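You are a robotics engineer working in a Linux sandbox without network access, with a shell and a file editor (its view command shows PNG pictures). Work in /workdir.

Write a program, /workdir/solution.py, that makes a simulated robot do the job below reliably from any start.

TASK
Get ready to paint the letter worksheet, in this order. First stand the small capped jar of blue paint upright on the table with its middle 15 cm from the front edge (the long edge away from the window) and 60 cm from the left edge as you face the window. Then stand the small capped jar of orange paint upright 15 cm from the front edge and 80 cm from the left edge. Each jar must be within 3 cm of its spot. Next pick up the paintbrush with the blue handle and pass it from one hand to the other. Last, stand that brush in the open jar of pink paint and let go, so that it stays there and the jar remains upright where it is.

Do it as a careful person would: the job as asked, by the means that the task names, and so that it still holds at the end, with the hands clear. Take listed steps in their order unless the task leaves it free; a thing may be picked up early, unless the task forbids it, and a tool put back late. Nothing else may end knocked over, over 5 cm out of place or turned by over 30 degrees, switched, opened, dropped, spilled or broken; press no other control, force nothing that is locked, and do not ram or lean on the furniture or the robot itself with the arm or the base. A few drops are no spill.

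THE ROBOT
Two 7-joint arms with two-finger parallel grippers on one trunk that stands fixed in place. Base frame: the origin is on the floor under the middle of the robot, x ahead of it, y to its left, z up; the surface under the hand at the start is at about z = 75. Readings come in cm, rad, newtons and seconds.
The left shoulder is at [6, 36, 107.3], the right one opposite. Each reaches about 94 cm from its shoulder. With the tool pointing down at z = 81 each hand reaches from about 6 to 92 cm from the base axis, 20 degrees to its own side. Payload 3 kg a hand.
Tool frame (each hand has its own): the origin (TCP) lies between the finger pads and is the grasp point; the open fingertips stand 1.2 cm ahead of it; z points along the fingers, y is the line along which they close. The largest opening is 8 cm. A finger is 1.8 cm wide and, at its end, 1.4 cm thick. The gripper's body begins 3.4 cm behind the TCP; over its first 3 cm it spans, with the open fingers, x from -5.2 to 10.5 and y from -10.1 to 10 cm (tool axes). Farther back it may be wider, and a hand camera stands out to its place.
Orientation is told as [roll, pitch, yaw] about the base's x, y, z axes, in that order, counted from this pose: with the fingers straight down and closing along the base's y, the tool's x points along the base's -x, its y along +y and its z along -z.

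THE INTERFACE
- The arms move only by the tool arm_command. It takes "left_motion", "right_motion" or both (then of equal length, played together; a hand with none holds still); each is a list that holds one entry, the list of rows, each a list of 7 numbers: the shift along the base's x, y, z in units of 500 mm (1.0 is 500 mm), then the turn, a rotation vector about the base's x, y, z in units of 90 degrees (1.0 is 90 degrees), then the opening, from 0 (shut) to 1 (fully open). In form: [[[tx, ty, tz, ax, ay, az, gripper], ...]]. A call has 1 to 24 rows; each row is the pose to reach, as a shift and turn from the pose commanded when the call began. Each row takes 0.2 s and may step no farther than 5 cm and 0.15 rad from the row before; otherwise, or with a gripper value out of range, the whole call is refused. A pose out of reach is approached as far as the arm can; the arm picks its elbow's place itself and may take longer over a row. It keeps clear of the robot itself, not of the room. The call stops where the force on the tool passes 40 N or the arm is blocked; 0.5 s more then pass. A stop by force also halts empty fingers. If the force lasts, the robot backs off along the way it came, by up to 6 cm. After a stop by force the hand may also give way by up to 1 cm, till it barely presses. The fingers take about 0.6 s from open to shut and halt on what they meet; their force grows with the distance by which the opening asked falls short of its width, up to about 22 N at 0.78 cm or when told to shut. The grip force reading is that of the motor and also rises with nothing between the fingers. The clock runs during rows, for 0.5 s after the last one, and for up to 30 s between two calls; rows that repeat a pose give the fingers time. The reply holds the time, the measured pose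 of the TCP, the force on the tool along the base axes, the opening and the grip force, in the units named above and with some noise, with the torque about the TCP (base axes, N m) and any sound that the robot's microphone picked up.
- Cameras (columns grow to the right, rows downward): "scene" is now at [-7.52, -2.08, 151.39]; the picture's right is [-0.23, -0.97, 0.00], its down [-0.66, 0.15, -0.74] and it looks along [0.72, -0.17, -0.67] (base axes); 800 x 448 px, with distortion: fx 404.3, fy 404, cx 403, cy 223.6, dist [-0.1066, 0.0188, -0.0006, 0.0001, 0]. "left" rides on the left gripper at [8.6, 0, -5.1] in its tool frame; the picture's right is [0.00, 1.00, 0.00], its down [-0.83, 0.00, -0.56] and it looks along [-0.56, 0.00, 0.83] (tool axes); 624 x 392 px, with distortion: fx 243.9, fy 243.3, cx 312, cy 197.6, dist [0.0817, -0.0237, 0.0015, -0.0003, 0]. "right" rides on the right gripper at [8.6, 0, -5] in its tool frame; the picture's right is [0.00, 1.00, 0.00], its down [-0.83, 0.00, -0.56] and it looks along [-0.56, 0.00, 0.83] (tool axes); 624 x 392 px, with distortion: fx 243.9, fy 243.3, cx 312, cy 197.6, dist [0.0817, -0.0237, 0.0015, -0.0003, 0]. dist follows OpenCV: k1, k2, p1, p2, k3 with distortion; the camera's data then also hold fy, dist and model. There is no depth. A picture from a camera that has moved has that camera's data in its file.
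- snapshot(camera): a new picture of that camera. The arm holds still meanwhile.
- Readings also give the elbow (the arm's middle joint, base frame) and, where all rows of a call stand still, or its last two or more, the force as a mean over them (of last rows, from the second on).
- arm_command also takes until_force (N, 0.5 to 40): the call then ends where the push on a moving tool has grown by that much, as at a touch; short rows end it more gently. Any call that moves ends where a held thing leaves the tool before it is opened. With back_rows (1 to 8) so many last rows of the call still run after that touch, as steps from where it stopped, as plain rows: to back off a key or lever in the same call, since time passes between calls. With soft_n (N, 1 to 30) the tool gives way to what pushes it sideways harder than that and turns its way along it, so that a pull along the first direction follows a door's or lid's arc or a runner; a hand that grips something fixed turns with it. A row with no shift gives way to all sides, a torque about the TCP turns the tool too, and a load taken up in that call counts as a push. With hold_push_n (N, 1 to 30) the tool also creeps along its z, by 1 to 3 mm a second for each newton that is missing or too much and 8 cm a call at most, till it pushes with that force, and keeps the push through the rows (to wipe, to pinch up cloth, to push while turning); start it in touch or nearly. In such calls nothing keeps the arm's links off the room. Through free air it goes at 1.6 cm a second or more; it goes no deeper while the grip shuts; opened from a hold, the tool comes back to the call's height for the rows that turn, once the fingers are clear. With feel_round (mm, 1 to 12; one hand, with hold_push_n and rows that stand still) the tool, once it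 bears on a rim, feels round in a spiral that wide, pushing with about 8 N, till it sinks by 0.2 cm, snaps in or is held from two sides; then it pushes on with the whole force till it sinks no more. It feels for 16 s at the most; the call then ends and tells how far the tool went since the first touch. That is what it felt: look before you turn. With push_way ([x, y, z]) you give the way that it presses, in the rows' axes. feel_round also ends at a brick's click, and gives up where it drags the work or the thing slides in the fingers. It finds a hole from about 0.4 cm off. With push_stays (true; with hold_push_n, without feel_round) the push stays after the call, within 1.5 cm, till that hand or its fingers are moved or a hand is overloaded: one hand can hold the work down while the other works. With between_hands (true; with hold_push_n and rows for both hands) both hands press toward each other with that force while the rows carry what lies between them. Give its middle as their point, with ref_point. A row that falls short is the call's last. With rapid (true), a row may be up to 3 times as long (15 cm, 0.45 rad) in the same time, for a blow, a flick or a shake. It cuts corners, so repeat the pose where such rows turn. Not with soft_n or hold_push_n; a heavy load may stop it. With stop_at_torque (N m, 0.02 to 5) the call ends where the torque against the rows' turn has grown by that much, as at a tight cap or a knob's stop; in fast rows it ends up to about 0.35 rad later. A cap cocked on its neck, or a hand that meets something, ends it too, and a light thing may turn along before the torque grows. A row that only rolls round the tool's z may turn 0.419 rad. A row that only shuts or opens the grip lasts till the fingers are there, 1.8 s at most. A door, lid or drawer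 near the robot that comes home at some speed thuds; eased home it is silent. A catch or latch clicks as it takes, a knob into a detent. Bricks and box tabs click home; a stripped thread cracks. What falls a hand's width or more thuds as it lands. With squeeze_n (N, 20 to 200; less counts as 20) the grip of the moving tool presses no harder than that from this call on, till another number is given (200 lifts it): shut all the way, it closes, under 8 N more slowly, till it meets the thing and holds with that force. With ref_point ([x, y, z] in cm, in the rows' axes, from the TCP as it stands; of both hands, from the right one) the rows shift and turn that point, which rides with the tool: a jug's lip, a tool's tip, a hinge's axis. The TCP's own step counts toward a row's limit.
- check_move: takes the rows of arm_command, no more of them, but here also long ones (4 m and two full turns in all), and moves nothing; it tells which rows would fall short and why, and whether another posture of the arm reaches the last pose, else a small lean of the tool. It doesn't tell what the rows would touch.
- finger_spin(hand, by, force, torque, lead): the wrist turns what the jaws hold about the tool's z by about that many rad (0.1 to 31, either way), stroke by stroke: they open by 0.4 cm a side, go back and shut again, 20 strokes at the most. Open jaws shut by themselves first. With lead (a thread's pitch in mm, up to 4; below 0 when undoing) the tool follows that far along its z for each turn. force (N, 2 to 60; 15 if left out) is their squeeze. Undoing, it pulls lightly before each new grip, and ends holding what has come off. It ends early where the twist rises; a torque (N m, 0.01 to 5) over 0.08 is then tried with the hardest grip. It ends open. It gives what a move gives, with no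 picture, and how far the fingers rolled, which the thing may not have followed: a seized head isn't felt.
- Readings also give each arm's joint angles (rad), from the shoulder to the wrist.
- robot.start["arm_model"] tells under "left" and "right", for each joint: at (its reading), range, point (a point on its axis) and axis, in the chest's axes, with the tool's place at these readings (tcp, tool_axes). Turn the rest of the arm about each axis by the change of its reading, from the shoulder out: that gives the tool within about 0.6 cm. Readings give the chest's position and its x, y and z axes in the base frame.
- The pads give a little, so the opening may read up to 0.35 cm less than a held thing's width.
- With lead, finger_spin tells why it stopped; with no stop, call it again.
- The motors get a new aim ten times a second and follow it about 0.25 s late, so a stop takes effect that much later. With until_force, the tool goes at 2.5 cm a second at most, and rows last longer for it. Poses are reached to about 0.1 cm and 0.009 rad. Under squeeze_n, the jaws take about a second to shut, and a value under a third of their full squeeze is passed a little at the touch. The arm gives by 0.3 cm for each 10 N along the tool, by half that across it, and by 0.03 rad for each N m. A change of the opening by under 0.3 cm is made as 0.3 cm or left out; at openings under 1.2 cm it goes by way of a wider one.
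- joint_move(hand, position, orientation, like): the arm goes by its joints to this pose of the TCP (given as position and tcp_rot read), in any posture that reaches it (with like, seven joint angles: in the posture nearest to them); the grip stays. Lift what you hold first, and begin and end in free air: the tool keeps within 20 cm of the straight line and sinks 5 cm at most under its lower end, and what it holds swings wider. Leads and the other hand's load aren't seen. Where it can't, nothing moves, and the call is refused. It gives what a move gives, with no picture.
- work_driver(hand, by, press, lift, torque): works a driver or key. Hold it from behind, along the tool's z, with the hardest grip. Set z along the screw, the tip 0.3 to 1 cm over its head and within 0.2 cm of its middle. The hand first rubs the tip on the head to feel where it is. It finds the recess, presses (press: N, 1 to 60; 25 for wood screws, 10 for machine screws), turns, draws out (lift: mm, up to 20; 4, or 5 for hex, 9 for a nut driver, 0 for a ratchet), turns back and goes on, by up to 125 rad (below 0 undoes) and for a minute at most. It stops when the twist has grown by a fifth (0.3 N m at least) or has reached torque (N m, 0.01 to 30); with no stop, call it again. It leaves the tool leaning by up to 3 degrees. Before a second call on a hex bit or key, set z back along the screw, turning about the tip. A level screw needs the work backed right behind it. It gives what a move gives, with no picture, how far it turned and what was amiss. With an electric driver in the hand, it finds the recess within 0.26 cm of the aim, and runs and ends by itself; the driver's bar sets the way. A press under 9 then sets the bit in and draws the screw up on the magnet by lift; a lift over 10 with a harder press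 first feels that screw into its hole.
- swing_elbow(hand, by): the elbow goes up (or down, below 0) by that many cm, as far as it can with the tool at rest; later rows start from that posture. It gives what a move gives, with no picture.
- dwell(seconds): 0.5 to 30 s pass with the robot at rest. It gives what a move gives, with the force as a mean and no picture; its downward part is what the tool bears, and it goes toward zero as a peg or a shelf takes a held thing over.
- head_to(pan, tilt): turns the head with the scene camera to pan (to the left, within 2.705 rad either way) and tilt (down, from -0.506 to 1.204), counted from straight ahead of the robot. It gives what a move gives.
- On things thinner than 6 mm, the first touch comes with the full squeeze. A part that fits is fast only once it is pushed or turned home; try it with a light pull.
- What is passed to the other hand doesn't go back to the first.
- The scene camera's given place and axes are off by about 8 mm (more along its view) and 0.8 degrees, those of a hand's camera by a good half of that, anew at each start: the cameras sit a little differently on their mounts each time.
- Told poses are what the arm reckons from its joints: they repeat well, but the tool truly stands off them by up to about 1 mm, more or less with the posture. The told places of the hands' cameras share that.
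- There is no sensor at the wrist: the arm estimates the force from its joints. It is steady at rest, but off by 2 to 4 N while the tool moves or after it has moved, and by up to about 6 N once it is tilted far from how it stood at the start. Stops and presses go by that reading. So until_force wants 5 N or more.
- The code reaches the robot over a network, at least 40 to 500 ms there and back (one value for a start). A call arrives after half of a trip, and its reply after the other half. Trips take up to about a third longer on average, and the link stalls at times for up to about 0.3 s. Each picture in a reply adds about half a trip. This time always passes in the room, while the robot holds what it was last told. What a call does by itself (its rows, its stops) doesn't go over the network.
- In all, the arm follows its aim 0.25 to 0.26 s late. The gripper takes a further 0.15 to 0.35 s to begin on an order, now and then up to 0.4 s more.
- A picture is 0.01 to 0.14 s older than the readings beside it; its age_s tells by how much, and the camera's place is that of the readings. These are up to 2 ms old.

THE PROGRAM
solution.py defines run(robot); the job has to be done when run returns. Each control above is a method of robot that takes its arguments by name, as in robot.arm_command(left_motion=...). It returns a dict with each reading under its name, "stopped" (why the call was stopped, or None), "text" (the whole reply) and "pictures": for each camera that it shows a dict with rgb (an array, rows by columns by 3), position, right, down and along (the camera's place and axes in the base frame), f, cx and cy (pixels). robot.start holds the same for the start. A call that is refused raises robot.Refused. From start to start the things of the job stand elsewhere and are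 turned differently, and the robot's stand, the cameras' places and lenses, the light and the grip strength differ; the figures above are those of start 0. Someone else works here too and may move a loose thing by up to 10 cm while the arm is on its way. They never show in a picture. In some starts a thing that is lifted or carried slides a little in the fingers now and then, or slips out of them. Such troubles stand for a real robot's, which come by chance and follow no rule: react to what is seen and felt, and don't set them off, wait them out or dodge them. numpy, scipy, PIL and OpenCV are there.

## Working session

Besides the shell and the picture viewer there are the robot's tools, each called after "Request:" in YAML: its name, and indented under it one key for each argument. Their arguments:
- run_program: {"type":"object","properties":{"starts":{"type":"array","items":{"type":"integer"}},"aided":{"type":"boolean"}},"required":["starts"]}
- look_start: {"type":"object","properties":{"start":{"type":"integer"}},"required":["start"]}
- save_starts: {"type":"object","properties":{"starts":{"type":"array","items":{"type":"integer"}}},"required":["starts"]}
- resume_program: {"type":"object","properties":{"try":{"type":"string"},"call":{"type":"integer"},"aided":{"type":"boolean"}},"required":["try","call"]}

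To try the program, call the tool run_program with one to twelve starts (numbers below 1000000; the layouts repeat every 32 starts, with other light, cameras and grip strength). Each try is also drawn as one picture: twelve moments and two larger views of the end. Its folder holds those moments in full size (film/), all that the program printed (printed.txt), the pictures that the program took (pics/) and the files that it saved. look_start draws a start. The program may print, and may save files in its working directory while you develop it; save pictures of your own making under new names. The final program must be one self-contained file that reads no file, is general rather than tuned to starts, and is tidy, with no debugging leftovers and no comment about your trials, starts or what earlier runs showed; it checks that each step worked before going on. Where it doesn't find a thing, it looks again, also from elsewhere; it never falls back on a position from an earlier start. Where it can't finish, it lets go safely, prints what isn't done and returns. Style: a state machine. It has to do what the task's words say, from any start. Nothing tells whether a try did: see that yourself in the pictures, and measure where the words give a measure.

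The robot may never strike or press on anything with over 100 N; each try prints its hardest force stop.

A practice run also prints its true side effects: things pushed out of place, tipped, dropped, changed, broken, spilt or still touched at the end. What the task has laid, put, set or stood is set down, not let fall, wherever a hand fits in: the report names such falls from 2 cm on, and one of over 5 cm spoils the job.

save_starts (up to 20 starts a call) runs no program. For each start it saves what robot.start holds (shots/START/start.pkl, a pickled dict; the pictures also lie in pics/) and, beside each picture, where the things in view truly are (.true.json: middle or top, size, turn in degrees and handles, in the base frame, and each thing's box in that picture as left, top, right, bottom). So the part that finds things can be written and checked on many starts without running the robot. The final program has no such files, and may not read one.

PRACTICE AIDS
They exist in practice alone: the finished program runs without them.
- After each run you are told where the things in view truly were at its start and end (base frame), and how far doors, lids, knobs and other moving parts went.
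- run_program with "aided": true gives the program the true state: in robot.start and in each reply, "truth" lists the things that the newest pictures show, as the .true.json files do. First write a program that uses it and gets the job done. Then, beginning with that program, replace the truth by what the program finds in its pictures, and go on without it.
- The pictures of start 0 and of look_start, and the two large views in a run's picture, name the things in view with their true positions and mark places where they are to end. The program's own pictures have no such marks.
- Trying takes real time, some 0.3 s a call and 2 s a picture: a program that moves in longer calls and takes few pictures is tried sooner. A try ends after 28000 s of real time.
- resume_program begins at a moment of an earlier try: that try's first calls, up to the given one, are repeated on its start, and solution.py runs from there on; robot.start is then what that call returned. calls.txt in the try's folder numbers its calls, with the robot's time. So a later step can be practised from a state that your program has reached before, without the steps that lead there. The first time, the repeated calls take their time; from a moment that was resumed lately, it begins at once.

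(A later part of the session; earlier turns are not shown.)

```bash
cd /workdir/dev; cat p1_head.py p2_pics.py
```

```text
"""Get ready to paint: set out the blue and the orange jar, pass the blue brush from the right
hand to the left, and stand it in the open jar of pink paint.

Lengths are in cm and angles in rad, in the robot's base frame. The file has four parts:
pictures, finders, hands, and the job's state machine.
"""
import contextlib
import itertools
from collections import Counter, namedtuple

import cv2
import numpy as np
from scipy.optimize import least_squares
from scipy.spatial.transform import Rotation

# The job: each jar's spot as (from the front edge, from the left edge).
SPOTS = {"blue": (15.0, 60.0), "orange": (15.0, 80.0)}
SPOT_TOLERANCE = 1.8

# The things.
TABLE_HEIGHT = 75.0
JAR_HEIGHT, JAR_RADIUS, CAP_HEIGHT = 3.72, 1.53, 1.15
GLASS_HEIGHT, GLASS_RADIUS = 9.1, 3.9
MOUTH_HEIGHT, MOUTH_RADIUS = 3.58, 1.02
HANDLE_LENGTH, HEAD_LENGTH, BRUSH_RADIUS = 14.7, 3.75, 0.3
BRUSH_LENGTH = HANDLE_LENGTH + HEAD_LENGTH
WOOD = np.array([170.0, 143.0, 109.0])

# The robot.
FINGER_REACH, FINGER_WIDTH, FINGER_THICKNESS, FULL_GAP = 1.2, 1.8, 1.4, 8.0
EMPTY_GAP = 0.05
WRIST, WRIST_OFFSET = 20.7, 8.8    # the wrist's centre lies behind the TCP and beside the tool's axis
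CAMERA_OFFSET, CAMERA_LEAN = np.array([8.6, 0.0, -5.05]), 0.597
SHOULDER = {"left": np.array([6.0, 36.0, 107.3]), "right": np.array([6.0, -36.0, 107.3])}
PARK = {"left": (40.0, 48.0, 102.0), "right": (42.0, -46.0, 102.0)}
SIDE = {"left": 1.0, "right": -1.0}
TOOL_DOWN = np.diag([-1.0, 1.0, -1.0])
X, Y, UP = np.eye(3)


def unit(v):
    return np.asarray(v, float) / np.linalg.norm(v)


def heading(angle):
    return np.array([np.cos(angle), np.sin(angle), 0.0])


def angle_of(v):
    return float(np.arctan2(v[1], v[0]))


def level(point, z):
    return np.array([point[0], point[1], z], float)


def apart(a, b):
    """Distance of two points as seen from above."""
    return float(np.hypot(a[0] - b[0], a[1] - b[1]))


def corners(*spans):
    return np.array(list(itertools.product(*spans)), float)


# ------------------------------------------------------------------------------------ pictures

class Plane:
    """A raster on a plane in space; rows run along `down` and columns along `across`."""

    def __init__(self, middle, size, step, down=X, across=Y):
        self.step, self.axes = step, np.array([down, across], float)
        self.shape = (int(size[0] / step) | 1, int(size[1] / step) | 1)
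        self.origin = np.asarray(middle, float) - (np.array(self.shape) // 2) @ self.axes * step

    def point(self, cell):
        return self.origin + np.asarray(cell, float) @ self.axes * self.step

    def cell(self, point):
        return (np.asarray(point, float) - self.origin) @ self.axes.T / self.step

    def points(self):
        return self.point(np.moveaxis(np.indices(self.shape), 0, -1))


class View:
    """A colour-balanced picture with its camera, corrected for how that sits on its mount."""

    def __init__(self, camera, picture):
        self.camera = camera
        self.rgb = self.balanced(np.asarray(picture["rgb"], np.float32))
        u, _, vt = np.linalg.svd(np.array([picture[k] for k in ("right", "down", "along")], float))
        self.told_axes, self.told_place = u @ vt, np.array(picture["position"], float)
        self.focus = np.array([picture["f"], picture.get("fy", picture["f"])], float)
        self.centre = np.array([picture["cx"], picture["cy"]], float)
        self.distortion = np.array(picture.get("dist", np.zeros(5)), float)
        self.clear = np.ones(self.rgb.shape[:2], np.uint8)
        self.clear[:4] = self.clear[-2:] = self.clear[:, :2] = self.clear[:, -2:] = 0
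        self.correct(np.zeros(6))

    @staticmethod
    def balanced(rgb):
        sample = rgb[::4, ::4].reshape(-1, 3)
        r, g, b = sample.T
        wood = (r > 80) & (r < 250) & (r > 1.15 * b) & (g > 1.05 * b) & (r > g) & (r < 1.5 * g)
        if wood.mean() < 0.03:
            return rgb
        return (rgb * (WOOD / np.median(sample[wood], axis=0))).astype(np.float32)

    def correct(self, error):
        """Apply a mount error: a shift and a rotation vector, both in the camera's axes."""
        self.place = self.told_place + error[:3] @ self.told_axes
        self.axes = Rotation.from_rotvec(error[3:]).as_matrix().T @ self.told_axes

    def project(self, points):
        local = (np.asarray(points, float) - self.place) @ self.axes.T
        depth = np.maximum(local[..., 2], 1e-6)
        x, y = np.clip(local[..., 0] / depth, -9, 9), np.clip(local[..., 1] / depth, -9, 9)
        k1, k2, p1, p2, k3 = self.distortion
        r2 = np.minimum(x * x + y * y, 2.6)
        radial = 1 + r2 * (k1 + r2 * (k2 + r2 * k3))
        pixels = np.stack([x * radial + 2 * p1 * x * y + p2 * (r2 + 2 * x * x),
                           y * radial + 2 * p2 * x * y + p1 * (r2 + 2 * y * y)], axis=-1)
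        pixels[local[..., 2] <= 0] = -9
        return pixels * self.focus + self.centre

    def hide(self, points, margin):
        """Mark the pixels that a convex body covers as blind."""
        if ((points - self.place) @ self.axes[2]).min() > 0.5:
            outline = cv2.convexHull(self.project(points).astype(np.int32))
            cv2.fillPoly(self.clear, [outline], 0)
            cv2.polylines(self.clear, [outline], True, 0, 2 * margin)

    def sample(self, points, image=None):
        """Colours (or the values of `image`) at a grid of points, and which of them are in sight."""
        pixels = self.project(points).astype(np.float32)
        seen = cv2.remap(self.clear, pixels, None, cv2.INTER_NEAREST) > 0
        return cv2.remap(self.rgb if image is None else image, pixels, None, cv2.INTER_LINEAR), seen

    def steep(self, points, slant):
        """Which points are looked down on with at most this ratio of distance to height."""
        offset = self.place - points
        return np.linalg.norm(offset, axis=-1) < slant * offset[..., 2]


def shared_marks(views, plane, reach):
    """Marks on the table that two views both show: (view, view, ray, ray), in camera axes."""
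    half, rim = 9, 9 + reach
    points, maps, marks = plane.points(), [], []
    for view in views:
        rgb, seen = view.sample(points)
        lab = cv2.cvtColor(np.clip(rgb / 255, 0, 1), cv2.COLOR_RGB2Lab) * np.float32([2.5, 1.5, 1.5])
        detail = cv2.GaussianBlur(lab, (0, 0), 1.2) - cv2.GaussianBlur(lab, (0, 0), 4)
        usable = (seen & view.steep(points, 1.9)).astype(np.uint8)
        usable = cv2.erode(usable, np.ones((2 * half + 5,) * 2, np.uint8))
        usable[:rim] = usable[-rim:] = usable[:, :rim] = usable[:, -rim:] = 0
        maps.append((detail, usable))
    for i, j in itertools.combinations(range(len(views)), 2):
        (first, usable), (second, also_usable) = maps[i], maps[j]
        spots = cv2.goodFeaturesToTrack(np.clip(first[..., 0] - 0.5 * first[..., 2], -12, 12), 120,
                                        0.03, 12, mask=usable & also_usable, blockSize=9)
        for c, r in [] if spots is None else spots[:, 0].astype(int):
            likeness = cv2.matchTemplate(second[r - rim:r + rim + 1, c - rim:c + rim + 1],
                                         first[r - half:r + half + 1, c - half:c + half + 1],
                                         cv2.TM_CCOEFF_NORMED)
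            _, best, _, (dc, dr) = cv2.minMaxLoc(likeness)
            if best < 0.8 or not (0 < dc < 2 * reach and 0 < dr < 2 * reach):
                continue
            w = likeness[dr - 1:dr + 2, dc - 1:dc + 2].astype(float)
            slope = np.array([w[2, 1] - w[0, 1], w[1, 2] - w[1, 0]]) / 2
            twist = (w[0, 2] + w[2, 0] - w[0, 0] - w[2, 2]) / 4
            bend = np.array([[2 * w[1, 1] - w[0, 1] - w[2, 1], twist],
                             [twist, 2 * w[1, 1] - w[1, 0] - w[1, 2]]])
            if np.linalg.eigvalsh(bend)[0] > 0.02:
                twin = np.linalg.solve(bend, slope) + [r + dr - reach, c + dc - reach]
                marks.append((i, j, *views[i].axes @ (plane.point((r, c)) - views[i].place),
                              *views[j].axes @ (plane.point(twin) - views[j].place)))
    return np.array(marks).reshape(-1, 8)


def calibrate(views, middle):
    """Fit the hand cameras' mount errors and the table's height, so that all views agree on where
    the marks on the table are. Returns (errors by hand, height), or None if they don't agree."""
    spread = np.r_[np.tile([0.5, 0.5, 0.7, 0.01, 0.01, 0.01], 2), 0.3]
    fit = np.zeros(13)

    def mismatch(x):
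        for view in views:
            view.correct(x[:6] if view.camera == "left" else x[6:12])
        places, axes = np.array([v.place for v in views]), np.array([v.axes for v in views])
        hits = []
        for index, rays in ((marks[:, 0].astype(int), marks[:, 2:5]),
                            (marks[:, 1].astype(int), marks[:, 5:8])):
            rays = np.einsum("ni,nij->nj", rays, axes[index])
            length = (TABLE_HEIGHT + x[12] - places[index, 2]) / rays[:, 2]
            hits.append(places[index, :2] + rays[:, :2] * length[:, None])
        return hits[0] - hits[1]

    mismatch_scales = {15: (1.0, 0.6, 0.4, 0.3, 0.2, 0.2), 4: (0.2, 0.1, 0.06, 0.06)}
    for reach, scales in mismatch_scales.items():
        marks = shared_marks(views, Plane(level(middle, TABLE_HEIGHT + fit[12]), (72, 100), 0.15), reach)
        if len(marks) < 100:
            return None
        for scale in scales:
            weight = 1 / (1 + (mismatch(fit) ** 2).sum(axis=1, keepdims=True) / scale ** 2)
            fit = least_squares(lambda x: np.r_[(mismatch(x) * weight).ravel() / 0.15, x / spread],
                                fit, x_scale=spread).x
        misses = np.linalg.norm(mismatch(fit), axis=1)
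    if np.median(misses) > 0.15:
        return None
    return {"left": fit[:6], "right": fit[6:12]}, TABLE_HEIGHT + fit[12]
```

```bash
cd /workdir/dev; cat p3_find.py
```

```text
# ------------------------------------------------------------------------------------- finders

Brush = namedtuple("Brush", "tip way")      # the bristles' tip, and the way from there to the handle's end
Jar = namedtuple("Jar", "middle axis")      # the axis points from the bottom to the cap
Handle = namedtuple("Handle", "neck end neck_seen end_seen")
Edge = namedtuple("Edge", "normal offset")  # normal . point - offset is the distance from a table's edge


def ring_mean(image, step, inner, outer, sector=None):
    """Mean of an image over a ring round each cell, or over one eighth of that ring."""
    n = int(outer / step) + 2
    rows, columns = np.mgrid[-n:n + 1, -n:n + 1] * step
    radius = np.hypot(rows, columns)
    kernel = np.clip((outer - radius) / step + 0.5, 0, 1) * np.clip((radius - inner) / step + 0.5, 0, 1)
    if sector is not None:
        kernel *= np.cos(np.arctan2(rows, columns) - sector * np.pi / 4) > 0.92
    return cv2.filter2D(image.astype(np.float32), -1, (kernel / kernel.sum()).astype(np.float32),
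                        borderType=cv2.BORDER_CONSTANT)


def peak(plane, score, allowed):
    """The point of the highest allowed score, finer than the raster, or None."""
    if not allowed.any():
        return None
    r, c = np.unravel_index(np.where(allowed, score, -np.inf).argmax(), score.shape)
    window = np.s_[max(r - 3, 0):r + 4, max(c - 3, 0):c + 4]
    weight = np.maximum(score[window] - 0.8 * score[window].max(), 0) + 1e-9
    return plane.point([(weight * index[window]).sum() / weight.sum() for index in np.indices(score.shape)])


def paint(rgb, colour):
    """Which pixels have this paint's colour."""
    r, g, b = np.moveaxis(rgb, -1, 0)
    if colour == "blue":
        return b - np.maximum(r, g) > 14
    if colour == "orange":
        return (r - g > 42) & (g - b > 0.2 * (r - g)) & (g - b < 0.85 * (r - g))
    return (r - g > 35) & (b - g > 0.2 * (r - g)) & (r > b)


def find_cap(view, colour, middle, size):
    """Middle of the top of a standing capped jar, at the height of `middle`: a black ring round a
    label that is part cream, part the paint's colour."""
    plane = Plane(middle, size, 0.1)
    points = plane.points()
    rgb, seen = view.sample(points)
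    value, low = rgb.max(axis=-1), rgb.min(axis=-1)
    tinted = ring_mean(paint(rgb, colour) & (value > 90), plane.step, -1, 1.15)
    cream = ring_mean((low > 115) & (low > 0.72 * value), plane.step, -1, 1.15)
    allowed = (tinted > 0.3) & (cream > 0.15) & view.steep(points, 2.0)
    allowed &= ring_mean(seen, plane.step, -1, 1.5) > 0.99
    if not allowed.any():
        return None
    value = np.minimum(value, 170)
    steps = np.array([ring_mean(value, plane.step, 0.85, 1.15, k) - ring_mean(value, plane.step, 1.28, 1.48, k)
                      for k in range(8)])
    score = steps.mean(axis=0)
    return peak(plane, score, allowed & (score > 28) & (np.sort(steps, axis=0)[1] > 10))


def find_lying_jar(views, colour, middle, size):
    """A capped jar on its side, its axis at the height of `middle`. Round each patch of the paint's colour,
    a black cap, a shoulder of paint and a body that hides the wood are tried in all places and directions."""
    plane, pictures = Plane(middle, size, 0.2), []
    for view in views:
        rgb = cv2.GaussianBlur(view.rgb, (0, 0), 0.7)
        painted = paint(rgb, colour)
        black = (rgb.max(axis=-1) < 95) & (np.ptp(rgb, axis=-1) < 18) & ~painted
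        pictures.append(np.dstack([black, painted, ~black & ~wood_like(rgb)]).astype(np.float32))
    points, patches = plane.points(), 1.0
    for view, picture in zip(views, pictures):
        values = view.sample(points, picture)[0] * view.steep(points, 1.8)[..., None]
        black, painted = (ring_mean(values[..., k], plane.step, -1, 2.0) for k in (0, 1))
        patches = np.minimum(patches, np.minimum(black, painted))
    zones = ((0.75, 1.25, 1.7), (0.0, 0.2, 0.4), (-1.6, -1.05, -0.5))
    along, across = corners(np.ravel(zones), np.linspace(-0.95, 0.95, 9)).T

    def fit(seed, angles, reach, step):
        places = Plane(seed, (2 * reach,) * 2, step).points().reshape(-1, 1, 3)
        axes, scores = np.array([heading(angle) for angle in angles]), []
        for axis in axes:
            shares = []
            for view, picture in zip(views, pictures):
                aside = unit(np.cross(view.place - seed, axis))
                skin = np.outer(across, aside) + np.outer(np.sqrt(1 - across ** 2), np.cross(axis, aside))
                values, seen = view.sample(places + np.outer(along, axis) + JAR_RADIUS * skin, picture)
                values = (values * seen[..., None]).reshape(len(places), 3, -1, 3).mean(axis=2)
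                cap, shoulder, body = values[:, 0, 0], values[:, 1, 1], values[:, 2] @ [0.0, 0.3, 0.2]
                shares.append(np.sqrt(cap * shoulder) * (0.6 + body))
            scores.append((np.mean(shares, axis=0) + np.min(shares, axis=0)) / 2)
        scores = np.array(scores)
        weight = np.maximum(scores - 0.96 * scores.max(), 0) + 1e-12
        return scores.max(), Jar(weight.sum(axis=0) @ places[:, 0] / weight.sum(), unit(weight.sum(axis=1) @ axes))

    for _ in range(3):
        seed = peak(plane, patches, patches > 0.07)
        if seed is None:
            break
        patches[np.linalg.norm(points - seed, axis=-1) < 3.0] = 0
        _, jar = fit(seed, np.arange(0, 2 * np.pi, np.pi / 12), 2.5, 0.25)
        score, jar = fit(jar.middle, angle_of(jar.axis) + np.linspace(-0.4, 0.4, 13), 0.6, 0.1)
        if score > 0.5:
            return jar
    return None


def find_capped_jar(views, colour, middle, size):
    """A capped jar on the table at `middle`. It stands if two views agree on its cap at the proper height."""
    caps = [find_cap(view, colour, middle + JAR_HEIGHT * UP, size) for view in views]
    for a, b in itertools.combinations([cap for cap in caps[::-1] if cap is not None], 2):
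        if apart(a, b) < 0.5:
            return Jar((a + b) / 2 - JAR_HEIGHT / 2 * UP, UP)
    return find_lying_jar(views, colour, middle + JAR_RADIUS * UP, size) if len(views) > 2 else None


def find_glass(views, middle, size):
    """Middle of the water glass's rim, at the height of `middle`: a thin dark ring, pieced together
    from the parts that the views show."""
    plane = Plane(middle, size, 0.15)
    points, dark, looks = plane.points(), 0.0, 0.0
    for view in views:
        lines = cv2.morphologyEx(view.rgb.mean(axis=-1), cv2.MORPH_BLACKHAT, np.ones((7, 7), np.uint8))
        lines, seen = view.sample(points, np.clip((lines - 8) / 25, 0, 1))
        seen &= view.steep(points, 2.6)
        dark, looks = dark + lines * seen, looks + seen

    def darkness(radius, sector):
        ring = (plane.step, radius - 0.15, radius + 0.15, sector)
        return ring_mean(dark, *ring) / np.maximum(ring_mean(looks, *ring), 1)
    steps = [darkness(GLASS_RADIUS, k) - np.maximum(darkness(GLASS_RADIUS - 0.7, k), darkness(GLASS_RADIUS + 0.7, k))
             for k in range(8)]
    score = np.sort(steps, axis=0)[1:6].mean(axis=0)
    return peak(plane, score, score > 0.1)


def find_mouth(view, middle, size):
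    """Middle of the pink jar's mouth, at the height of `middle`: a light pink rim round darker pink."""
    plane = Plane(middle, size, 0.08)
    points = plane.points()
    rgb, seen = view.sample(points)
    allowed = (ring_mean(paint(rgb, "pink"), plane.step, -1, 1.2) > 0.65) & view.steep(points, 2.0)
    allowed &= ring_mean(seen, plane.step, -1, 1.4) > 0.99
    if not allowed.any():
        return None
    light = np.minimum(rgb.mean(axis=-1), 165)
    steps = np.array([ring_mean(light, plane.step, 1.04, 1.26, k) - ring_mean(light, plane.step, 0.66, 0.92, k)
                      for k in range(8)])
    score = steps.mean(axis=0)
    return peak(plane, score, allowed & (score > 22) & (np.sort(steps, axis=0)[1] > 10))


def shows_pink_jar(view, mouth):
    """Whether a view from the side shows pink all over the outline of a jar that stands under `mouth`."""
    across = unit(np.cross(UP, mouth - view.place))
    rgb, seen = view.sample(Plane(mouth - 0.55 * MOUTH_HEIGHT * UP, (3.0, 2.0), 0.1, UP, across).points())
    return (paint(rgb, "pink") & seen).mean() > 0.75


def blueness(rgb):
    """How far blue outweighs red and green, relative to the brightness."""
    return 160 * (rgb[..., 2] - np.maximum(rgb[..., 0], rgb[..., 1])) / (rgb.max(axis=-1) + 50)


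def longest_blue_line(view, plane):
    """Middle and direction, on the plane, of the longest straight run of thin blue pixels."""
    rgb, seen = view.sample(plane.points())
    blue = cv2.GaussianBlur(blueness(rgb), (0, 0), 0.1 / plane.step)
    disc = cv2.getStructuringElement(cv2.MORPH_ELLIPSE, (int(1.5 / plane.step) | 1,) * 2)
    ridge = cv2.morphologyEx(blue, cv2.MORPH_TOPHAT, disc)
    cells = np.argwhere(seen & (blue > 9) & (ridge > 12)) * plane.step
    if len(cells) < 20:
        return None
    cells = cells[::len(cells) // 1500 + 1]
    most, best = 0, None
    for a, b in cells[np.random.default_rng(0).integers(len(cells), size=(600, 2))]:
        if 2.0 < np.linalg.norm(b - a) < HANDLE_LENGTH + 1:
            way = unit(b - a)
            along, aside = (cells - (a + b) / 2) @ way, (cells - a) @ [-way[1], way[0]]
            members = (abs(aside) < 0.35) & (abs(along) < 0.7 * HANDLE_LENGTH)
            length = 0.25 * len(np.unique(np.floor(along[members] / 0.25)))
            if length > most:
                most, best = length, cells[members]
    if most < 5.0:
        return None
    way = np.linalg.svd(best - best.mean(axis=0), full_matrices=False)[2][0]
    return plane.point(best.mean(axis=0) / plane.step), way @ plane.axes


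def best_run(gain):
    """First and last index of the stretch with the greatest sum."""
    total = np.r_[0.0, np.cumsum(gain)]
    last = int((total - np.minimum.accumulate(total)).argmax())
    return int(total[:last + 1].argmin()), last - 1


def trace_handle(view, plane, way_hint=None):
    """The blue handle as it shows on a plane. Without a hint of the way from the brush's head to
    the handle's end, its taper and the head beyond it tell which end is which."""
    line = longest_blue_line(view, plane)
    if line is None:
        return None
    (middle, way), normal = line, np.cross(*plane.axes)
    for _ in range(3):
        strip = Plane(middle, (44, 2.0), 0.05, way, np.cross(normal, way))
        rgb, seen = view.sample(strip.points())
        rgb, mid = cv2.GaussianBlur(rgb, (0, 0), 1.5), strip.shape[1] // 2
        seen = seen[:, mid - 6:mid + 7].all(axis=1)
        blue = blueness(rgb)
        ground = np.linspace(blue[:, :5].mean(axis=1), blue[:, -5:].mean(axis=1), strip.shape[1]).T
        above = np.maximum(blue - ground, 0)
        core, contrast = blue[:, mid - 4:mid + 5].max(axis=1), above[:, mid - 4:mid + 5].max(axis=1)
        sure = seen & (core > 9) & (contrast > 12)
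        if not sure.any():
            return None
        first, last = best_run(np.where(seen, np.where(core > 0.3 * np.median(core[sure]), 1.0, -1.0), -0.05))
        rows = np.flatnonzero(sure[first:last + 1]) + first
        if len(rows) * strip.step < 3.0:
            return None
        weight = np.maximum(above[rows] - 0.5 * contrast[rows, None], 0)
        centres = weight @ np.arange(strip.shape[1]) / weight.sum(axis=1)
        fit = np.polyfit(rows, centres, 1)
        for _ in range(3):
            fit = np.polyfit(rows, centres, 1, w=1 / (1 + (centres - np.polyval(fit, rows)) ** 2))
        ends = [strip.point((r, np.polyval(fit, r))) for r in (first, last)]
        middle, way = (ends[0] + ends[1]) / 2, unit(ends[1] - ends[0])
    if way_hint is None:
        taper = np.polyfit(rows * strip.step, np.log(np.maximum(core[rows] * above[rows].sum(axis=1), 1)), 1)[0]
        stands_out = seen * np.linalg.norm(rgb[:, mid] - (rgb[:, 2] + rgb[:, -3]) / 2, axis=1)
        beyond = stands_out[last + 16:last + 71].sum() - stands_out[max(first - 70, 0):max(first - 15, 0)].sum()
        head_last = np.clip(taper / 0.08, -1, 1) + np.clip(beyond / 2500, -1, 1) > 0
    else:
        head_last = way @ way_hint < 0
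    neck, end, step = (last, first, -1) if head_last else (first, last, 1)
    ridge = seen * (core - ground.max(axis=1))
    while 0 < end < len(seen) - 1 and ridge[end + step] > 0.33 * np.median(contrast[rows]):
        end += step
    in_sight = [10 <= r < len(seen) - 10 and seen[r - 10:r + 11].all() for r in (neck, end)]
    return Handle(*(strip.point((r, np.polyval(fit, r))) for r in (neck, end)), *in_sight)


def find_brush(view, expected, normal, by_end=False):
    """The blue brush in the plane through the expected one, placed by its handle's neck or end."""
    across = unit(np.cross(normal, expected.way))
    plane = Plane(expected.tip + 11 * expected.way, (36, 30), 0.07, expected.way, across)
    handle = trace_handle(view, plane, expected.way)
    if handle is None or not (handle.end_seen if by_end else handle.neck_seen):
        return None
    way = unit(handle.end - handle.neck)
    return Brush(handle.end - BRUSH_LENGTH * way if by_end else handle.neck - HEAD_LENGTH * way, way)


def find_resting_brush(views, plane):
    """The blue brush, on the table or propped on something, fitted to how three views show its handle."""
    handles = [trace_handle(view, plane) for view in views]
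    if len(handles) < 3 or None in handles:
        return None
    hint = sum(unit(handle.end - handle.neck) for handle in handles)
    handles = [trace_handle(view, plane, hint) for view in views]
    places = np.array([view.place for view in views])[:, None]
    shown, whole = np.array([handle[:2] for handle in handles]), np.array([handle[2:] for handle in handles])
    rays = (shown - places) / np.linalg.norm(shown - places, axis=-1, keepdims=True)

    def misses(ends):
        """By how much the lines of sight miss the handle, and its ends along it."""
        normals = np.cross(rays, ends[1] - ends[0])
        normals /= np.linalg.norm(normals, axis=-1, keepdims=True)
        return ((ends - places) * normals).sum(axis=-1), ((ends - places) * np.cross(normals, rays)).sum(axis=-1)

    def residuals(x):
        aside, along = misses(x.reshape(2, 3))
        return np.r_[aside.ravel() / 0.08, along[whole] / 0.3, (np.linalg.norm(x[3:] - x[:3]) - HANDLE_LENGTH) / 0.1]

    fit = shown.mean(axis=0).ravel()
    for loss in ("soft_l1", "cauchy"):
        fit = least_squares(residuals, fit, loss=loss).x
    ends = fit.reshape(2, 3)
    aside, along = misses(ends)
    heights = ends[:, 2] - plane.origin[2]
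    if abs(aside).max() > 0.3 or (whole & (abs(along) < 0.6)).sum() < 3 or heights.min() < -0.8:
        return None
    ends[:, 2] -= heights if heights.max() < 0.45 else np.minimum(heights, 0)
    way = unit(ends[1] - ends[0])
    return Brush(ends[0] - HEAD_LENGTH * way, way)


def wood_like(rgb):
    r, g, b = np.moveaxis(rgb, -1, 0) + 1
    return (r > 95) & (r > 1.04 * g) & (r < 1.36 * g) & (g > 1.1 * b) & (g < 1.62 * b)


def find_edge(views, height, outward, start, sweep):
    """The table's edge that is met by going `outward` from `start`, sought over `sweep` to both sides."""
    along = np.cross(UP, outward)
    plane = Plane(level(start, height) + 20 * outward, (40, 2 * sweep), 0.1, outward, along)
    grid, found = plane.points(), []
    for view in views:
        rgb, seen = view.sample(grid)
        seen &= view.steep(grid, 2.2)
        rgb = cv2.blur(rgb, (7, 3))
        warmth = rgb[..., 0] + (rgb[..., 0] - rgb[..., 2])
        drop = np.zeros_like(warmth)
        drop[3:-3] = warmth[:-6] - warmth[6:]
        for c in range(5, plane.shape[1] - 5, 5):
            wood = wood_like(rgb[:, c]) & (rgb[:, c, 0] > 110)
            for r in np.flatnonzero(drop[:, c] > 35):
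                if (25 <= r < plane.shape[0] - 15 and drop[r, c] == drop[r - 5:r + 6, c].max()
                        and seen[r - 25:r + 15, c].all() and wood[r - 25:r - 4].mean() > 0.8
                        and warmth[r + 4:r + 15, c].max() < 0.85 * np.median(warmth[r - 25:r - 4, c])
                        and rgb[r + 4:r + 15, c].mean() < rgb[r - 25:r - 4, c].mean()):
                    found.append((r, c))
    if len(found) < 40:
        return None
    found = np.array(found, float)
    tries = [(slope, offset) for slope in np.arange(-0.2, 0.201, 0.01)
             for offset in [np.argmax(np.convolve(np.bincount(
                 np.maximum(found[:, 0] - slope * found[:, 1] + 200, 0).astype(int)), np.ones(5), "same")) - 200]]
    members = max((abs(found[:, 0] - np.polyval(line, found[:, 1])) < 3 for line in tries), key=np.sum)
    if members.sum() < 40 or np.ptp(found[members, 1]) * plane.step < 20:
        return None
    line = np.polyfit(found[members, 1], found[members, 0], 1)
    a, b = (plane.point((np.polyval(line, c), c)) for c in (0, plane.shape[1]))
    normal = np.cross(UP, unit(b - a))
    return Edge(normal, normal @ a)


def clutter(view):
    """A picture of what is neither bare wood nor a sheet of paper."""
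    rgb = cv2.GaussianBlur(view.rgb, (0, 0), 0.8)
    r, g, b = np.moveaxis(rgb, -1, 0) + 1
    pale = (rgb.min(axis=-1) > 85) & (rgb.min(axis=-1) > 0.83 * rgb.max(axis=-1))
    labels = cv2.connectedComponents(cv2.erode(pale.astype(np.uint8), np.ones((3, 3), np.uint8)))[1]
    large = np.bincount(labels.ravel()) > 4000
    large[0] = False
    paper = cv2.morphologyEx(large[labels].astype(np.uint8), cv2.MORPH_CLOSE, np.ones((7, 7), np.uint8))
    paper = cv2.dilate(paper, np.ones((7, 7), np.uint8)) > 0
    bare = (r > 95) & (r > 1.07 * g) & (r < 1.38 * g) & (g > 1.08 * b) & (g < 1.62 * b)
    bare |= paper & (rgb.min(axis=-1) > 70) & (rgb.min(axis=-1) > 0.72 * rgb.max(axis=-1))
    things = cv2.morphologyEx((~bare).astype(np.uint8), cv2.MORPH_OPEN, np.ones((3, 3), np.uint8))
    things = cv2.morphologyEx(things, cv2.MORPH_CLOSE, np.ones((5, 5), np.uint8))
    gaps = cv2.connectedComponents(1 - things, connectivity=4)[1]
    return ((things > 0) | (np.bincount(gaps.ravel())[gaps] < 500)).astype(np.float32)


class Obstacles:
    """What stands on the table round the thing to be gripped, as maps of low things, jar-high things
    and the glass. A cell is taken at some height if every view shows a thing there."""

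    TOPS = (2.0, JAR_HEIGHT + 0.5, GLASS_HEIGHT + 1.0)

    def __init__(self, views, glass, table, thing, radius):
        """The thing is given as the two ends of its middle line and its radius."""
        self.plane, self.table = Plane(level(np.mean(thing, axis=0), table), (44, 44), 0.07), table
        points, pictures = self.plane.points(), [clutter(view) for view in views]

        def taken(*heights):
            samples = [view.sample(points + height * UP, picture)
                       for view, picture in zip(views, pictures) for height in heights]
            return sum(things * seen for things, seen in samples) > 0.8 * sum(seen for _, seen in samples)

        own = self.near(points, *thing)
        low = np.any([taken(height) for height in np.arange(0.3, 1.6, 0.3)], axis=0)
        maps = [self.large_parts(low & (own > 1.3 * radius + 0.4)) | (own < radius),
                self.large_parts(taken(1.5, 2.3, 3.1) & (own > 1.3 * radius + 0.4)),
                np.zeros_like(low) if glass is None else self.near(points, glass, glass) < GLASS_RADIUS + 0.7]
        self.distances = [(self.depth(~cells) - self.depth(cells)) for cells in maps]

    @staticmethod
    def near(points, start, end):
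        """Distances, seen from above, from the line between two points."""
        offsets, line = (points - start)[..., :2], (end - start)[:2]
        return np.linalg.norm(offsets - np.clip(offsets @ line / (line @ line + 1e-9), 0, 1)[..., None] * line, axis=-1)

    def large_parts(self, cells):
        """The map without specks, which are stains on the table."""
        labels = cv2.connectedComponents(cells.astype(np.uint8))[1]
        return cells & (np.bincount(labels.ravel())[labels] * self.plane.step ** 2 > 2.2)

    def depth(self, cells):
        return np.minimum(cv2.distanceTransform(cells.astype(np.uint8), cv2.DIST_L2, 5), 200) * self.plane.step

    def room(self, points):
        """The least distance, seen from above, from the points to things that reach their height."""
        rows, columns = np.clip(np.rint(self.plane.cell(points)).astype(int), 0, self.plane.shape[0] - 1).T
        return min(distance[rows, columns][points[:, 2] < self.table + top].min(initial=9.0)
                   for distance, top in zip(self.distances, self.TOPS))
```

```bash
cd /workdir/dev; cat p4_hand.py p9_debug.py x_drop.py devlib.py lg
```

```text
# --------------------------------------------------------------------------------------- hands

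class Setback(Exception):
    """A step did not work out; the state machine looks again and goes on from what it sees."""


class Slipped(Setback):
    """The held thing has left the fingers."""

    def __init__(self, hand):
        super().__init__(f"the {hand.name} hand lost the {hand.load}")
        self.thing, self.place = hand.load, hand.place


class Stuck(Setback):
    """The arm has come to the end of a joint."""

    def __init__(self, hand):
        super().__init__(f"the {hand.name} hand fell short of its pose")
        self.hand = hand


def tool_axes(yaw, tilt=(0.0, 0.0)):
    """Tool axes (columns) for fingers that point down, turned by `yaw`, then by the rotation vector `tilt`."""
    turn = Rotation.from_rotvec([tilt[0], tilt[1], 0.0]) * Rotation.from_rotvec([0.0, 0.0, yaw])
    return turn.as_matrix() @ TOOL_DOWN


def yaw_and_tilt(axes):
    turn = Rotation.from_matrix(axes @ TOOL_DOWN)
    quaternion = turn.as_quat()
    yaw = 2 * np.arctan2(quaternion[2], quaternion[3])
    return yaw, (turn * Rotation.from_rotvec([0.0, 0.0, -yaw])).as_rotvec()[:2]


def leaning(azimuth, angle):
    """The tilt that swings downward fingers toward the azimuth."""
    return angle * np.array([np.sin(azimuth), -np.cos(azimuth)])


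def axes_from(x, z):
    z = unit(z)
    y = unit(np.cross(z, x))
    return np.column_stack([np.cross(y, z), y, z])


def aligned(held_way, way, closing):
    """Tool axes that turn a way given in tool axes into `way`, with the fingers closing along `closing`."""
    return axes_from(closing, way) @ axes_from(Y, held_way).T


def gripper_outline(opening):
    """Points on the fingers and on the near faces of the gripper's body and camera, in tool axes."""
    fingers = [(x, side * (opening / 2 + share * thickness), z)
               for z, thickness in ((FINGER_REACH, FINGER_THICKNESS), (-0.5, 1.5), (-2.0, 2.1))
               for x in (-0.9, 0.0, 0.9) for share in np.linspace(0, 1, 5) for side in (1, -1)]
    return np.r_[fingers, corners((-5.2, -2.5, 0.0, 3.3), np.linspace(-10, 10, 11), (-3.4,)),
                 corners((5.5, 8.0, 10.5), (-2.4, 0.0, 2.4), (-3.4,))]


class Link:
    """The connection to the robot, its newest readings and its hands."""

    def __init__(self, robot):
        self.robot, self.readings = robot, robot.start
        self.hands = [Hand(self, "left"), Hand(self, "right")]

    def call(self, control, **arguments):
        try:
            reply = getattr(self.robot, control)(**arguments)
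        except self.robot.Refused as refusal:
            raise Setback(f"{control} was refused: {refusal}") from None
        if "left_position" in reply:
            self.readings = reply
        return reply


class Hand:
    """One arm with its gripper and camera."""

    ROLL_RANGE = (-3.55, 1.98)
    STRETCH = 69.5
    RESTING_POSTURE = (-0.3, -0.5, 0.0, 2.7, 0.0, 0.9, -0.3)

    def __init__(self, link, name):
        self.link, self.name = link, name
        self.mount_error = np.zeros(6)
        self.opening = self.gap
        self.load = None

    @property
    def place(self):
        return np.array(self.link.readings[self.name + "_position"], float)

    @property
    def axes(self):
        return Rotation.from_euler("xyz", self.link.readings[self.name + "_tcp_rot"]).as_matrix() @ TOOL_DOWN

    @property
    def gap(self):
        return float(self.link.readings[self.name + "_finger_gap"])

    def bearing(self, place):
        return angle_of(place - SHOULDER[self.name])

    def forearm_side(self, place, axes):
        """About the direction, across the tool, in which the forearm leaves the wrist."""
        offset = place - WRIST * axes[:, 2] - SHOULDER[self.name]
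        droop = np.arccos(min(self.stretch(place, axes) / 75, 1)) - np.arcsin(unit(offset)[2])
        forearm = np.cos(min(droop, 1.0)) * unit(level(offset, 0.0)) - np.sin(min(droop, 1.0)) * UP
        return (forearm @ axes[:, 2]) * axes[:, 2] - forearm

    def roll(self, place, axes):
        """About the angle that the last joint has in this pose."""
        roll = SIDE[self.name] * angle_of(self.forearm_side(place, axes) @ axes)
        lowest = np.mean(self.ROLL_RANGE) - np.pi
        return (roll - lowest) % (2 * np.pi) + lowest

    def stretch(self, place, axes):
        """The least distance from shoulder to wrist that this pose allows."""
        offset = place - WRIST * axes[:, 2] - SHOULDER[self.name]
        ahead = offset @ axes[:, 2]
        return float(np.hypot(ahead, np.sqrt(max(offset @ offset - ahead ** 2, 0)) - WRIST_OFFSET))

    def reaches(self, place, axes):
        """Whether the pose is in reach without the wrist flipping over."""
        return (self.ROLL_RANGE[0] < self.roll(place, axes) < self.ROLL_RANGE[1]
                and 24 < self.stretch(place, axes) < self.STRETCH
                and self.forearm_side(place, axes) @ heading(self.bearing(place)) < -0.12)

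    def path(self, place, axes, pivot):
        """Pose as a function of progress; the pivot goes straight and the last joint stays in range."""
        here, now = self.place, self.axes
        (yaw, tilt), (last_yaw, last_tilt) = yaw_and_tilt(now), yaw_and_tilt(axes)
        goal = place - axes @ pivot
        expected = (SIDE[self.name] * (self.roll(goal, axes) - self.link.readings[self.name + "_joint angles"][6])
                    + self.bearing(goal) - self.bearing(here))
        if np.trace(now.T @ axes) > 2.98:
            expected = 0.0
        turn = (last_yaw - yaw - expected + np.pi) % (2 * np.pi) - np.pi + expected
        start = here + now @ pivot

        def pose(share):
            turned = tool_axes(yaw + share * turn, tilt + share * (last_tilt - tilt))
            return start + share * (place - start) - turned @ pivot, turned
        return pose

    def rows(self, poses, base):
        return [[*map(float, (place - base[0]) / 50),
                 *map(float, Rotation.from_matrix(axes @ base[1].T).as_rotvec() / (np.pi / 2)),
                 float(np.clip(self.opening / FULL_GAP, 0, 1))] for place, axes in poses]

    def send(self, rows, **options):
        """Play rows; returns why they were stopped, or None."""
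        stopped = self.link.call("arm_command", **{self.name + "_motion": [rows]}, **options)["stopped"]
        for hand in self.link.hands:
            if hand.load and (hand.gap < EMPTY_GAP or (hand is self and "left the tool" in (stopped or ""))):
                slip, hand.load = Slipped(hand), None
                raise slip
        return stopped

    def move(self, place, axes=None, pivot=(0, 0, 0), opening=None, pace=1.0):
        """Bring the pivot, a point in tool axes, smoothly to `place`."""
        place, pivot = np.asarray(place, float), np.asarray(pivot, float)
        axes = self.axes if axes is None else axes
        self.opening = self.opening if opening is None else opening
        for _ in range(2):
            self.keep_elbow_up()
            pose = self.path(place, axes, pivot)
            probes = [pose(share) for share in np.linspace(0, 1, 13)]
            effort = max(max(np.linalg.norm(b[0] - a[0]) / 4.5, Rotation.from_matrix(b[1] @ a[1].T).magnitude() / 0.14)
                         for a, b in zip(probes, probes[1:]))
            count = max(int(np.ceil(1.5 * 12 * effort / pace)), 2)
            calls = int(np.ceil(count / 24))
            for call in range(calls):
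                progress = np.linspace(0, 1, int(np.ceil(count / calls)) + 1)[1:]
                shares = (call + progress ** 2 * (3 - 2 * progress)) / calls
                stopped = self.send(self.rows(map(pose, shares), pose(call / calls)))
                if stopped:
                    raise Setback(f"the {self.name} hand was stopped: {stopped}")
            if (np.linalg.norm(self.place + self.axes @ pivot - place) < 0.3
                    and Rotation.from_matrix(self.axes @ axes.T).magnitude() < 0.03):
                return
        raise Stuck(self)

    def feel(self, shift, step):
        """Go straight, by `step` a row, till something is touched. Returns whether it was."""
        count = int(np.ceil(np.linalg.norm(shift) / step))
        stride = np.asarray(shift, float) / count
        while count > 0:
            poses = [(k * stride, TOOL_DOWN) for k in range(1, min(count, 24) + 1)]
            if self.send(self.rows(poses, (np.zeros(3), TOOL_DOWN)), until_force=5.5):
                return True
            count -= 24
        return False

    def grip(self, opening):
        self.opening, self.load = opening, None
        self.send(self.rows([(np.zeros(3), TOOL_DOWN)] * 2, (np.zeros(3), TOOL_DOWN)))

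    def keep_elbow_up(self):
        shoulder = SHOULDER[self.name]
        sideways = unit(np.cross(UP, self.place - WRIST * self.axes[:, 2] - shoulder))
        if abs((self.link.readings[self.name + "_elbow"] - shoulder) @ sideways) > 15:
            self.link.call("swing_elbow", hand=self.name, by=30)

    def unwind(self):
        """Go up as far as the joints allow, and from there by the joints to the resting posture."""
        with contextlib.suppress(Stuck):
            self.move(level(self.place, max(self.place[2], PARK[self.name][2])), pace=0.5)
        self.link.call("joint_move", hand=self.name, position=list(PARK[self.name]), orientation=[0.0, 0.0, 0.0],
                       like=list(self.RESTING_POSTURE))

    def finger(self, side, gap):
        """Corners of a finger, in tool axes."""
        inner = gap / 2
        return np.r_[corners((-0.9, 0.9), (inner, inner + FINGER_THICKNESS), (FINGER_REACH,)),
                     corners((-1.05, 1.05), (inner, inner + 2.7), (-4.0,))] * [1, side, 1]

    def view(self, picture):
        view = View(self.name, picture)
        view.correct(self.mount_error)
        for hand, side in itertools.product(self.link.hands, (1, -1)):
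            if hand is self or side * (view.place - hand.place) @ hand.axes[:, 1] > 0:
                fingers = hand.place + hand.finger(side, hand.gap) @ hand.axes.T
                view.hide(fingers, 4 if self.mount_error.any() else 25)
        return view

    def look(self):
        return self.view(self.link.call("snapshot", camera=self.name)["pictures"][self.name])




# debug wrappers
np.set_printoptions(precision=2, suppress=True, linewidth=200)
import pickle as _pickle
_log = open("log.txt", "w")
def _p(*a): print(*a, file=_log, flush=True)
_call = Link.call
_n = [0]
def _logged(self, control, **arguments):
    _n[0] += 1
    try:
        return _call(self, control, **arguments)
    finally:
        r = self.readings
        if control == "arm_command":
            name = "left" if "left_motion" in arguments else "right"
            extra = [l for l in r["text"].split("\n") if l.strip() and not l.startswith(("left_", "right_", "t:", "chest", "head", "left joints", "right joints"))]
            _p(_n[0], name, "t", r["t"], np.round(r[name + "_position"], 2), "gap", r[name + "_finger_gap"], "F", r[name + "_wrist_force"], "q", np.round(r[name + "_joint angles"], 2), r["stopped"], extra)
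        else:
            _p(_n[0], control, arguments, *([r["left_joint angles"], r["right_joint angles"]] if control != "snapshot" else []))
            if control == "snapshot": _snap[_n[0]] = {k: r[k] for k in r if k.startswith(("left_", "right_"))}
_snap = {}
Link.call = _logged
def _wrap(name):
    f = getattr(Job, name)
    def g(self, *a, **k):
        _p(">>", name)
        try:
            out = f(self, *a, **k)
        except Setback as e:
            _p("!!", name, e)
            raise
        finally:
            _pickle.dump({"snap": _snap, "err": {h.name: h.mount_error for h in self.link.hands}, "table": self.table}, open("state.pkl", "wb"))
        if name in ("survey",): _p(self.table, self.spots, self.last_seen, self.brush, self.left.mount_error, self.right.mount_error)
        if name in ("find_jar",): _p(self.jar)
        if name in ("find_brush",): _p(self.brush)
        if name == "measure_held": _p(self.held)
        if name == "choose_grasp": _p(out.place, np.round(yaw_and_tilt(out.axes)[0], 2), yaw_and_tilt(out.axes)[1], out.opening, round(out.cost, 2), "room", round(float(self.obstacles.room(out.place + gripper_outline(out.opening) @ out.axes.T)), 2))
        return out
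    g.__name__ = name
    setattr(Job, name, g)
for _name in [n for n in vars(Job) if n in ("survey find_jar pick_jar set_down_jar find_brush pick_brush pass_brush aim_brush insert_brush release_brush check_brush check_all recover give_up finish measure_held choose_grasp find_pink_jar check_mouth pick_lying_jar move_lying_jar right_jar").split()]:
    _wrap(_name)


# dev only: drop things on purpose
import zlib as _z
DROP_JARS, DROP_BRUSH = True, True
_rng = [None]; _did = set()
_init = Job.__init__
def _i(self, robot):
    _init(self, robot); _rng[0] = np.random.default_rng(_z.crc32(np.asarray(robot.start["pictures"]["left"]["rgb"]).tobytes()))
Job.__init__ = _i
def _drop(hand):
    slip = Slipped(hand); hand.grip(hand.gap + 1.5); print("DROP", slip.thing, np.round(hand.place, 1)); raise slip
_sdj = Job.set_down_jar
def set_down_jar(self):
    if DROP_JARS and self.step not in _did:
        _did.add(self.step); r = _rng[0]; h = self.left
        share = r.choice([0.0, 0.15, 0.3, r.uniform(0, 1)])
        p = h.place + share * (level(self.spots[self.colour], h.place[2]) - h.place)
        h.move(p + 1.0 * UP, tool_axes(yaw_and_tilt(h.axes)[0] + r.uniform(-1, 1), leaning(h.bearing(p) + np.pi + r.uniform(-1.3, 1.3), 0.8)), pace=0.5)
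        _drop(h)
    return _sdj(self)
Job.set_down_jar = set_down_jar
_fpj = Job.find_pink_jar
def find_pink_jar(self):
    if DROP_BRUSH and "b" not in _did:
        _did.add("b"); r = _rng[0]; h = self.left
        self.park(self.right)
        goal = level(self.last_seen["pink jar"], self.table + self.held.tip[2] + 11)
        h.move(*h.path(goal, tool_axes(h.bearing(goal)), np.zeros(3))(r.uniform(0.05, 1.0)))
        _drop(h)
    return _fpj(self)
Job.find_pink_jar = find_pink_jar
import sys,glob,json,pickle,types,time,numpy as np,cv2
from geo import loadpic,save,load
def build(parts=('p1_head','p2_pics','p3_find')):
    m=types.ModuleType('S'); exec(compile(''.join(open(f'/workdir/dev/{p}.py').read() for p in parts),'S','exec'),m.__dict__); return m
S=build()
def u8(a): return np.clip(a,0,255).astype(np.uint8)
def mkview(name,p,gap=8,margin=20):
    v=S.View(name,p)
    if name!='scene':
        c,s=np.cos(S.CAMERA_LEAN),np.sin(S.CAMERA_LEAN)
        M=np.array([[0,1,0],[-c,0,-s],[-s,0,c]]); T=(M.T@v.told_axes).T; p0=v.told_place-T@S.CAMERA_OFFSET
        v.T,v.p0=T,p0
        for sg in (1,-1):
            pts=np.r_[S.corners((-.9,.9),(gap/2,gap/2+1.4),(1.2,)),S.corners((-1.05,1.05),(gap/2,gap/2+2.7),(-4.,))]*[1,sg,1]
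            v.hide(p0+pts@T.T,margin)
    return v
def views(d):
    out=[]
    for f in sorted(glob.glob(d+'/pics/*.png')):
        if 'scene' in f: continue
        v=mkview('left' if 'left' in f else 'right',loadpic(f)); v.f=f; out.append(v)
    return out
SH=build(('p1_head','p2_pics','p3_find','p4_hand'))
def runviews(d):
    """views of a run with true finger masks; v.hands = (left, right), v.n = call number in log"""
    st=pickle.load(open(d+'/state.pkl','rb')); fs=[f for f in sorted(glob.glob(d+'/pics/*.png'),key=lambda f:int(f.split('/')[-1].split('_')[0])) if not f.split('/')[-1].startswith('000')]
    log=[l.split() for l in open(d+'/log.txt')]; ns=[int(l[0]) for l in log if len(l)>1 and l[1]=='snapshot']
    out={}
    for n,f in zip(ns,fs):
        if n not in st['snap']: break
        out[n]=(f,st['snap'][n],st['err'],st['table'])
    return out
def getview(entry):
    f,r,err,table=entry
    l=types.SimpleNamespace(readings=r); l.hands=[SH.Hand(l,'left'),SH.Hand(l,'right')]
    for h in l.hands: h.mount_error=err[h.name]
    v=l.hands['right' in f.split('/')[-1]].view(loadpic(f)); v.hands=l.hands; v.table=table; v.f=f
    return v
np.set_printoptions(precision=2,suppress=True,linewidth=200)
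#!/bin/sh
# lg run from-pattern nlines
grep -v snapshot /workdir/runs/$1/log.txt | sed -e 's/F \[[^]]*\]//' -e 's/None \[\]//' -e 's/stopped in row \([0-9]*\) ([a-z]* hand): the force on the tool changed.*/TOUCH \1/' -e 's/approached as far as the arm can: //' -e 's/the commanded pose.*//' | cut -c1-190 | awk -v a="$2" -v n="$3" '($1==a){f=1} f&&n-->0'
```

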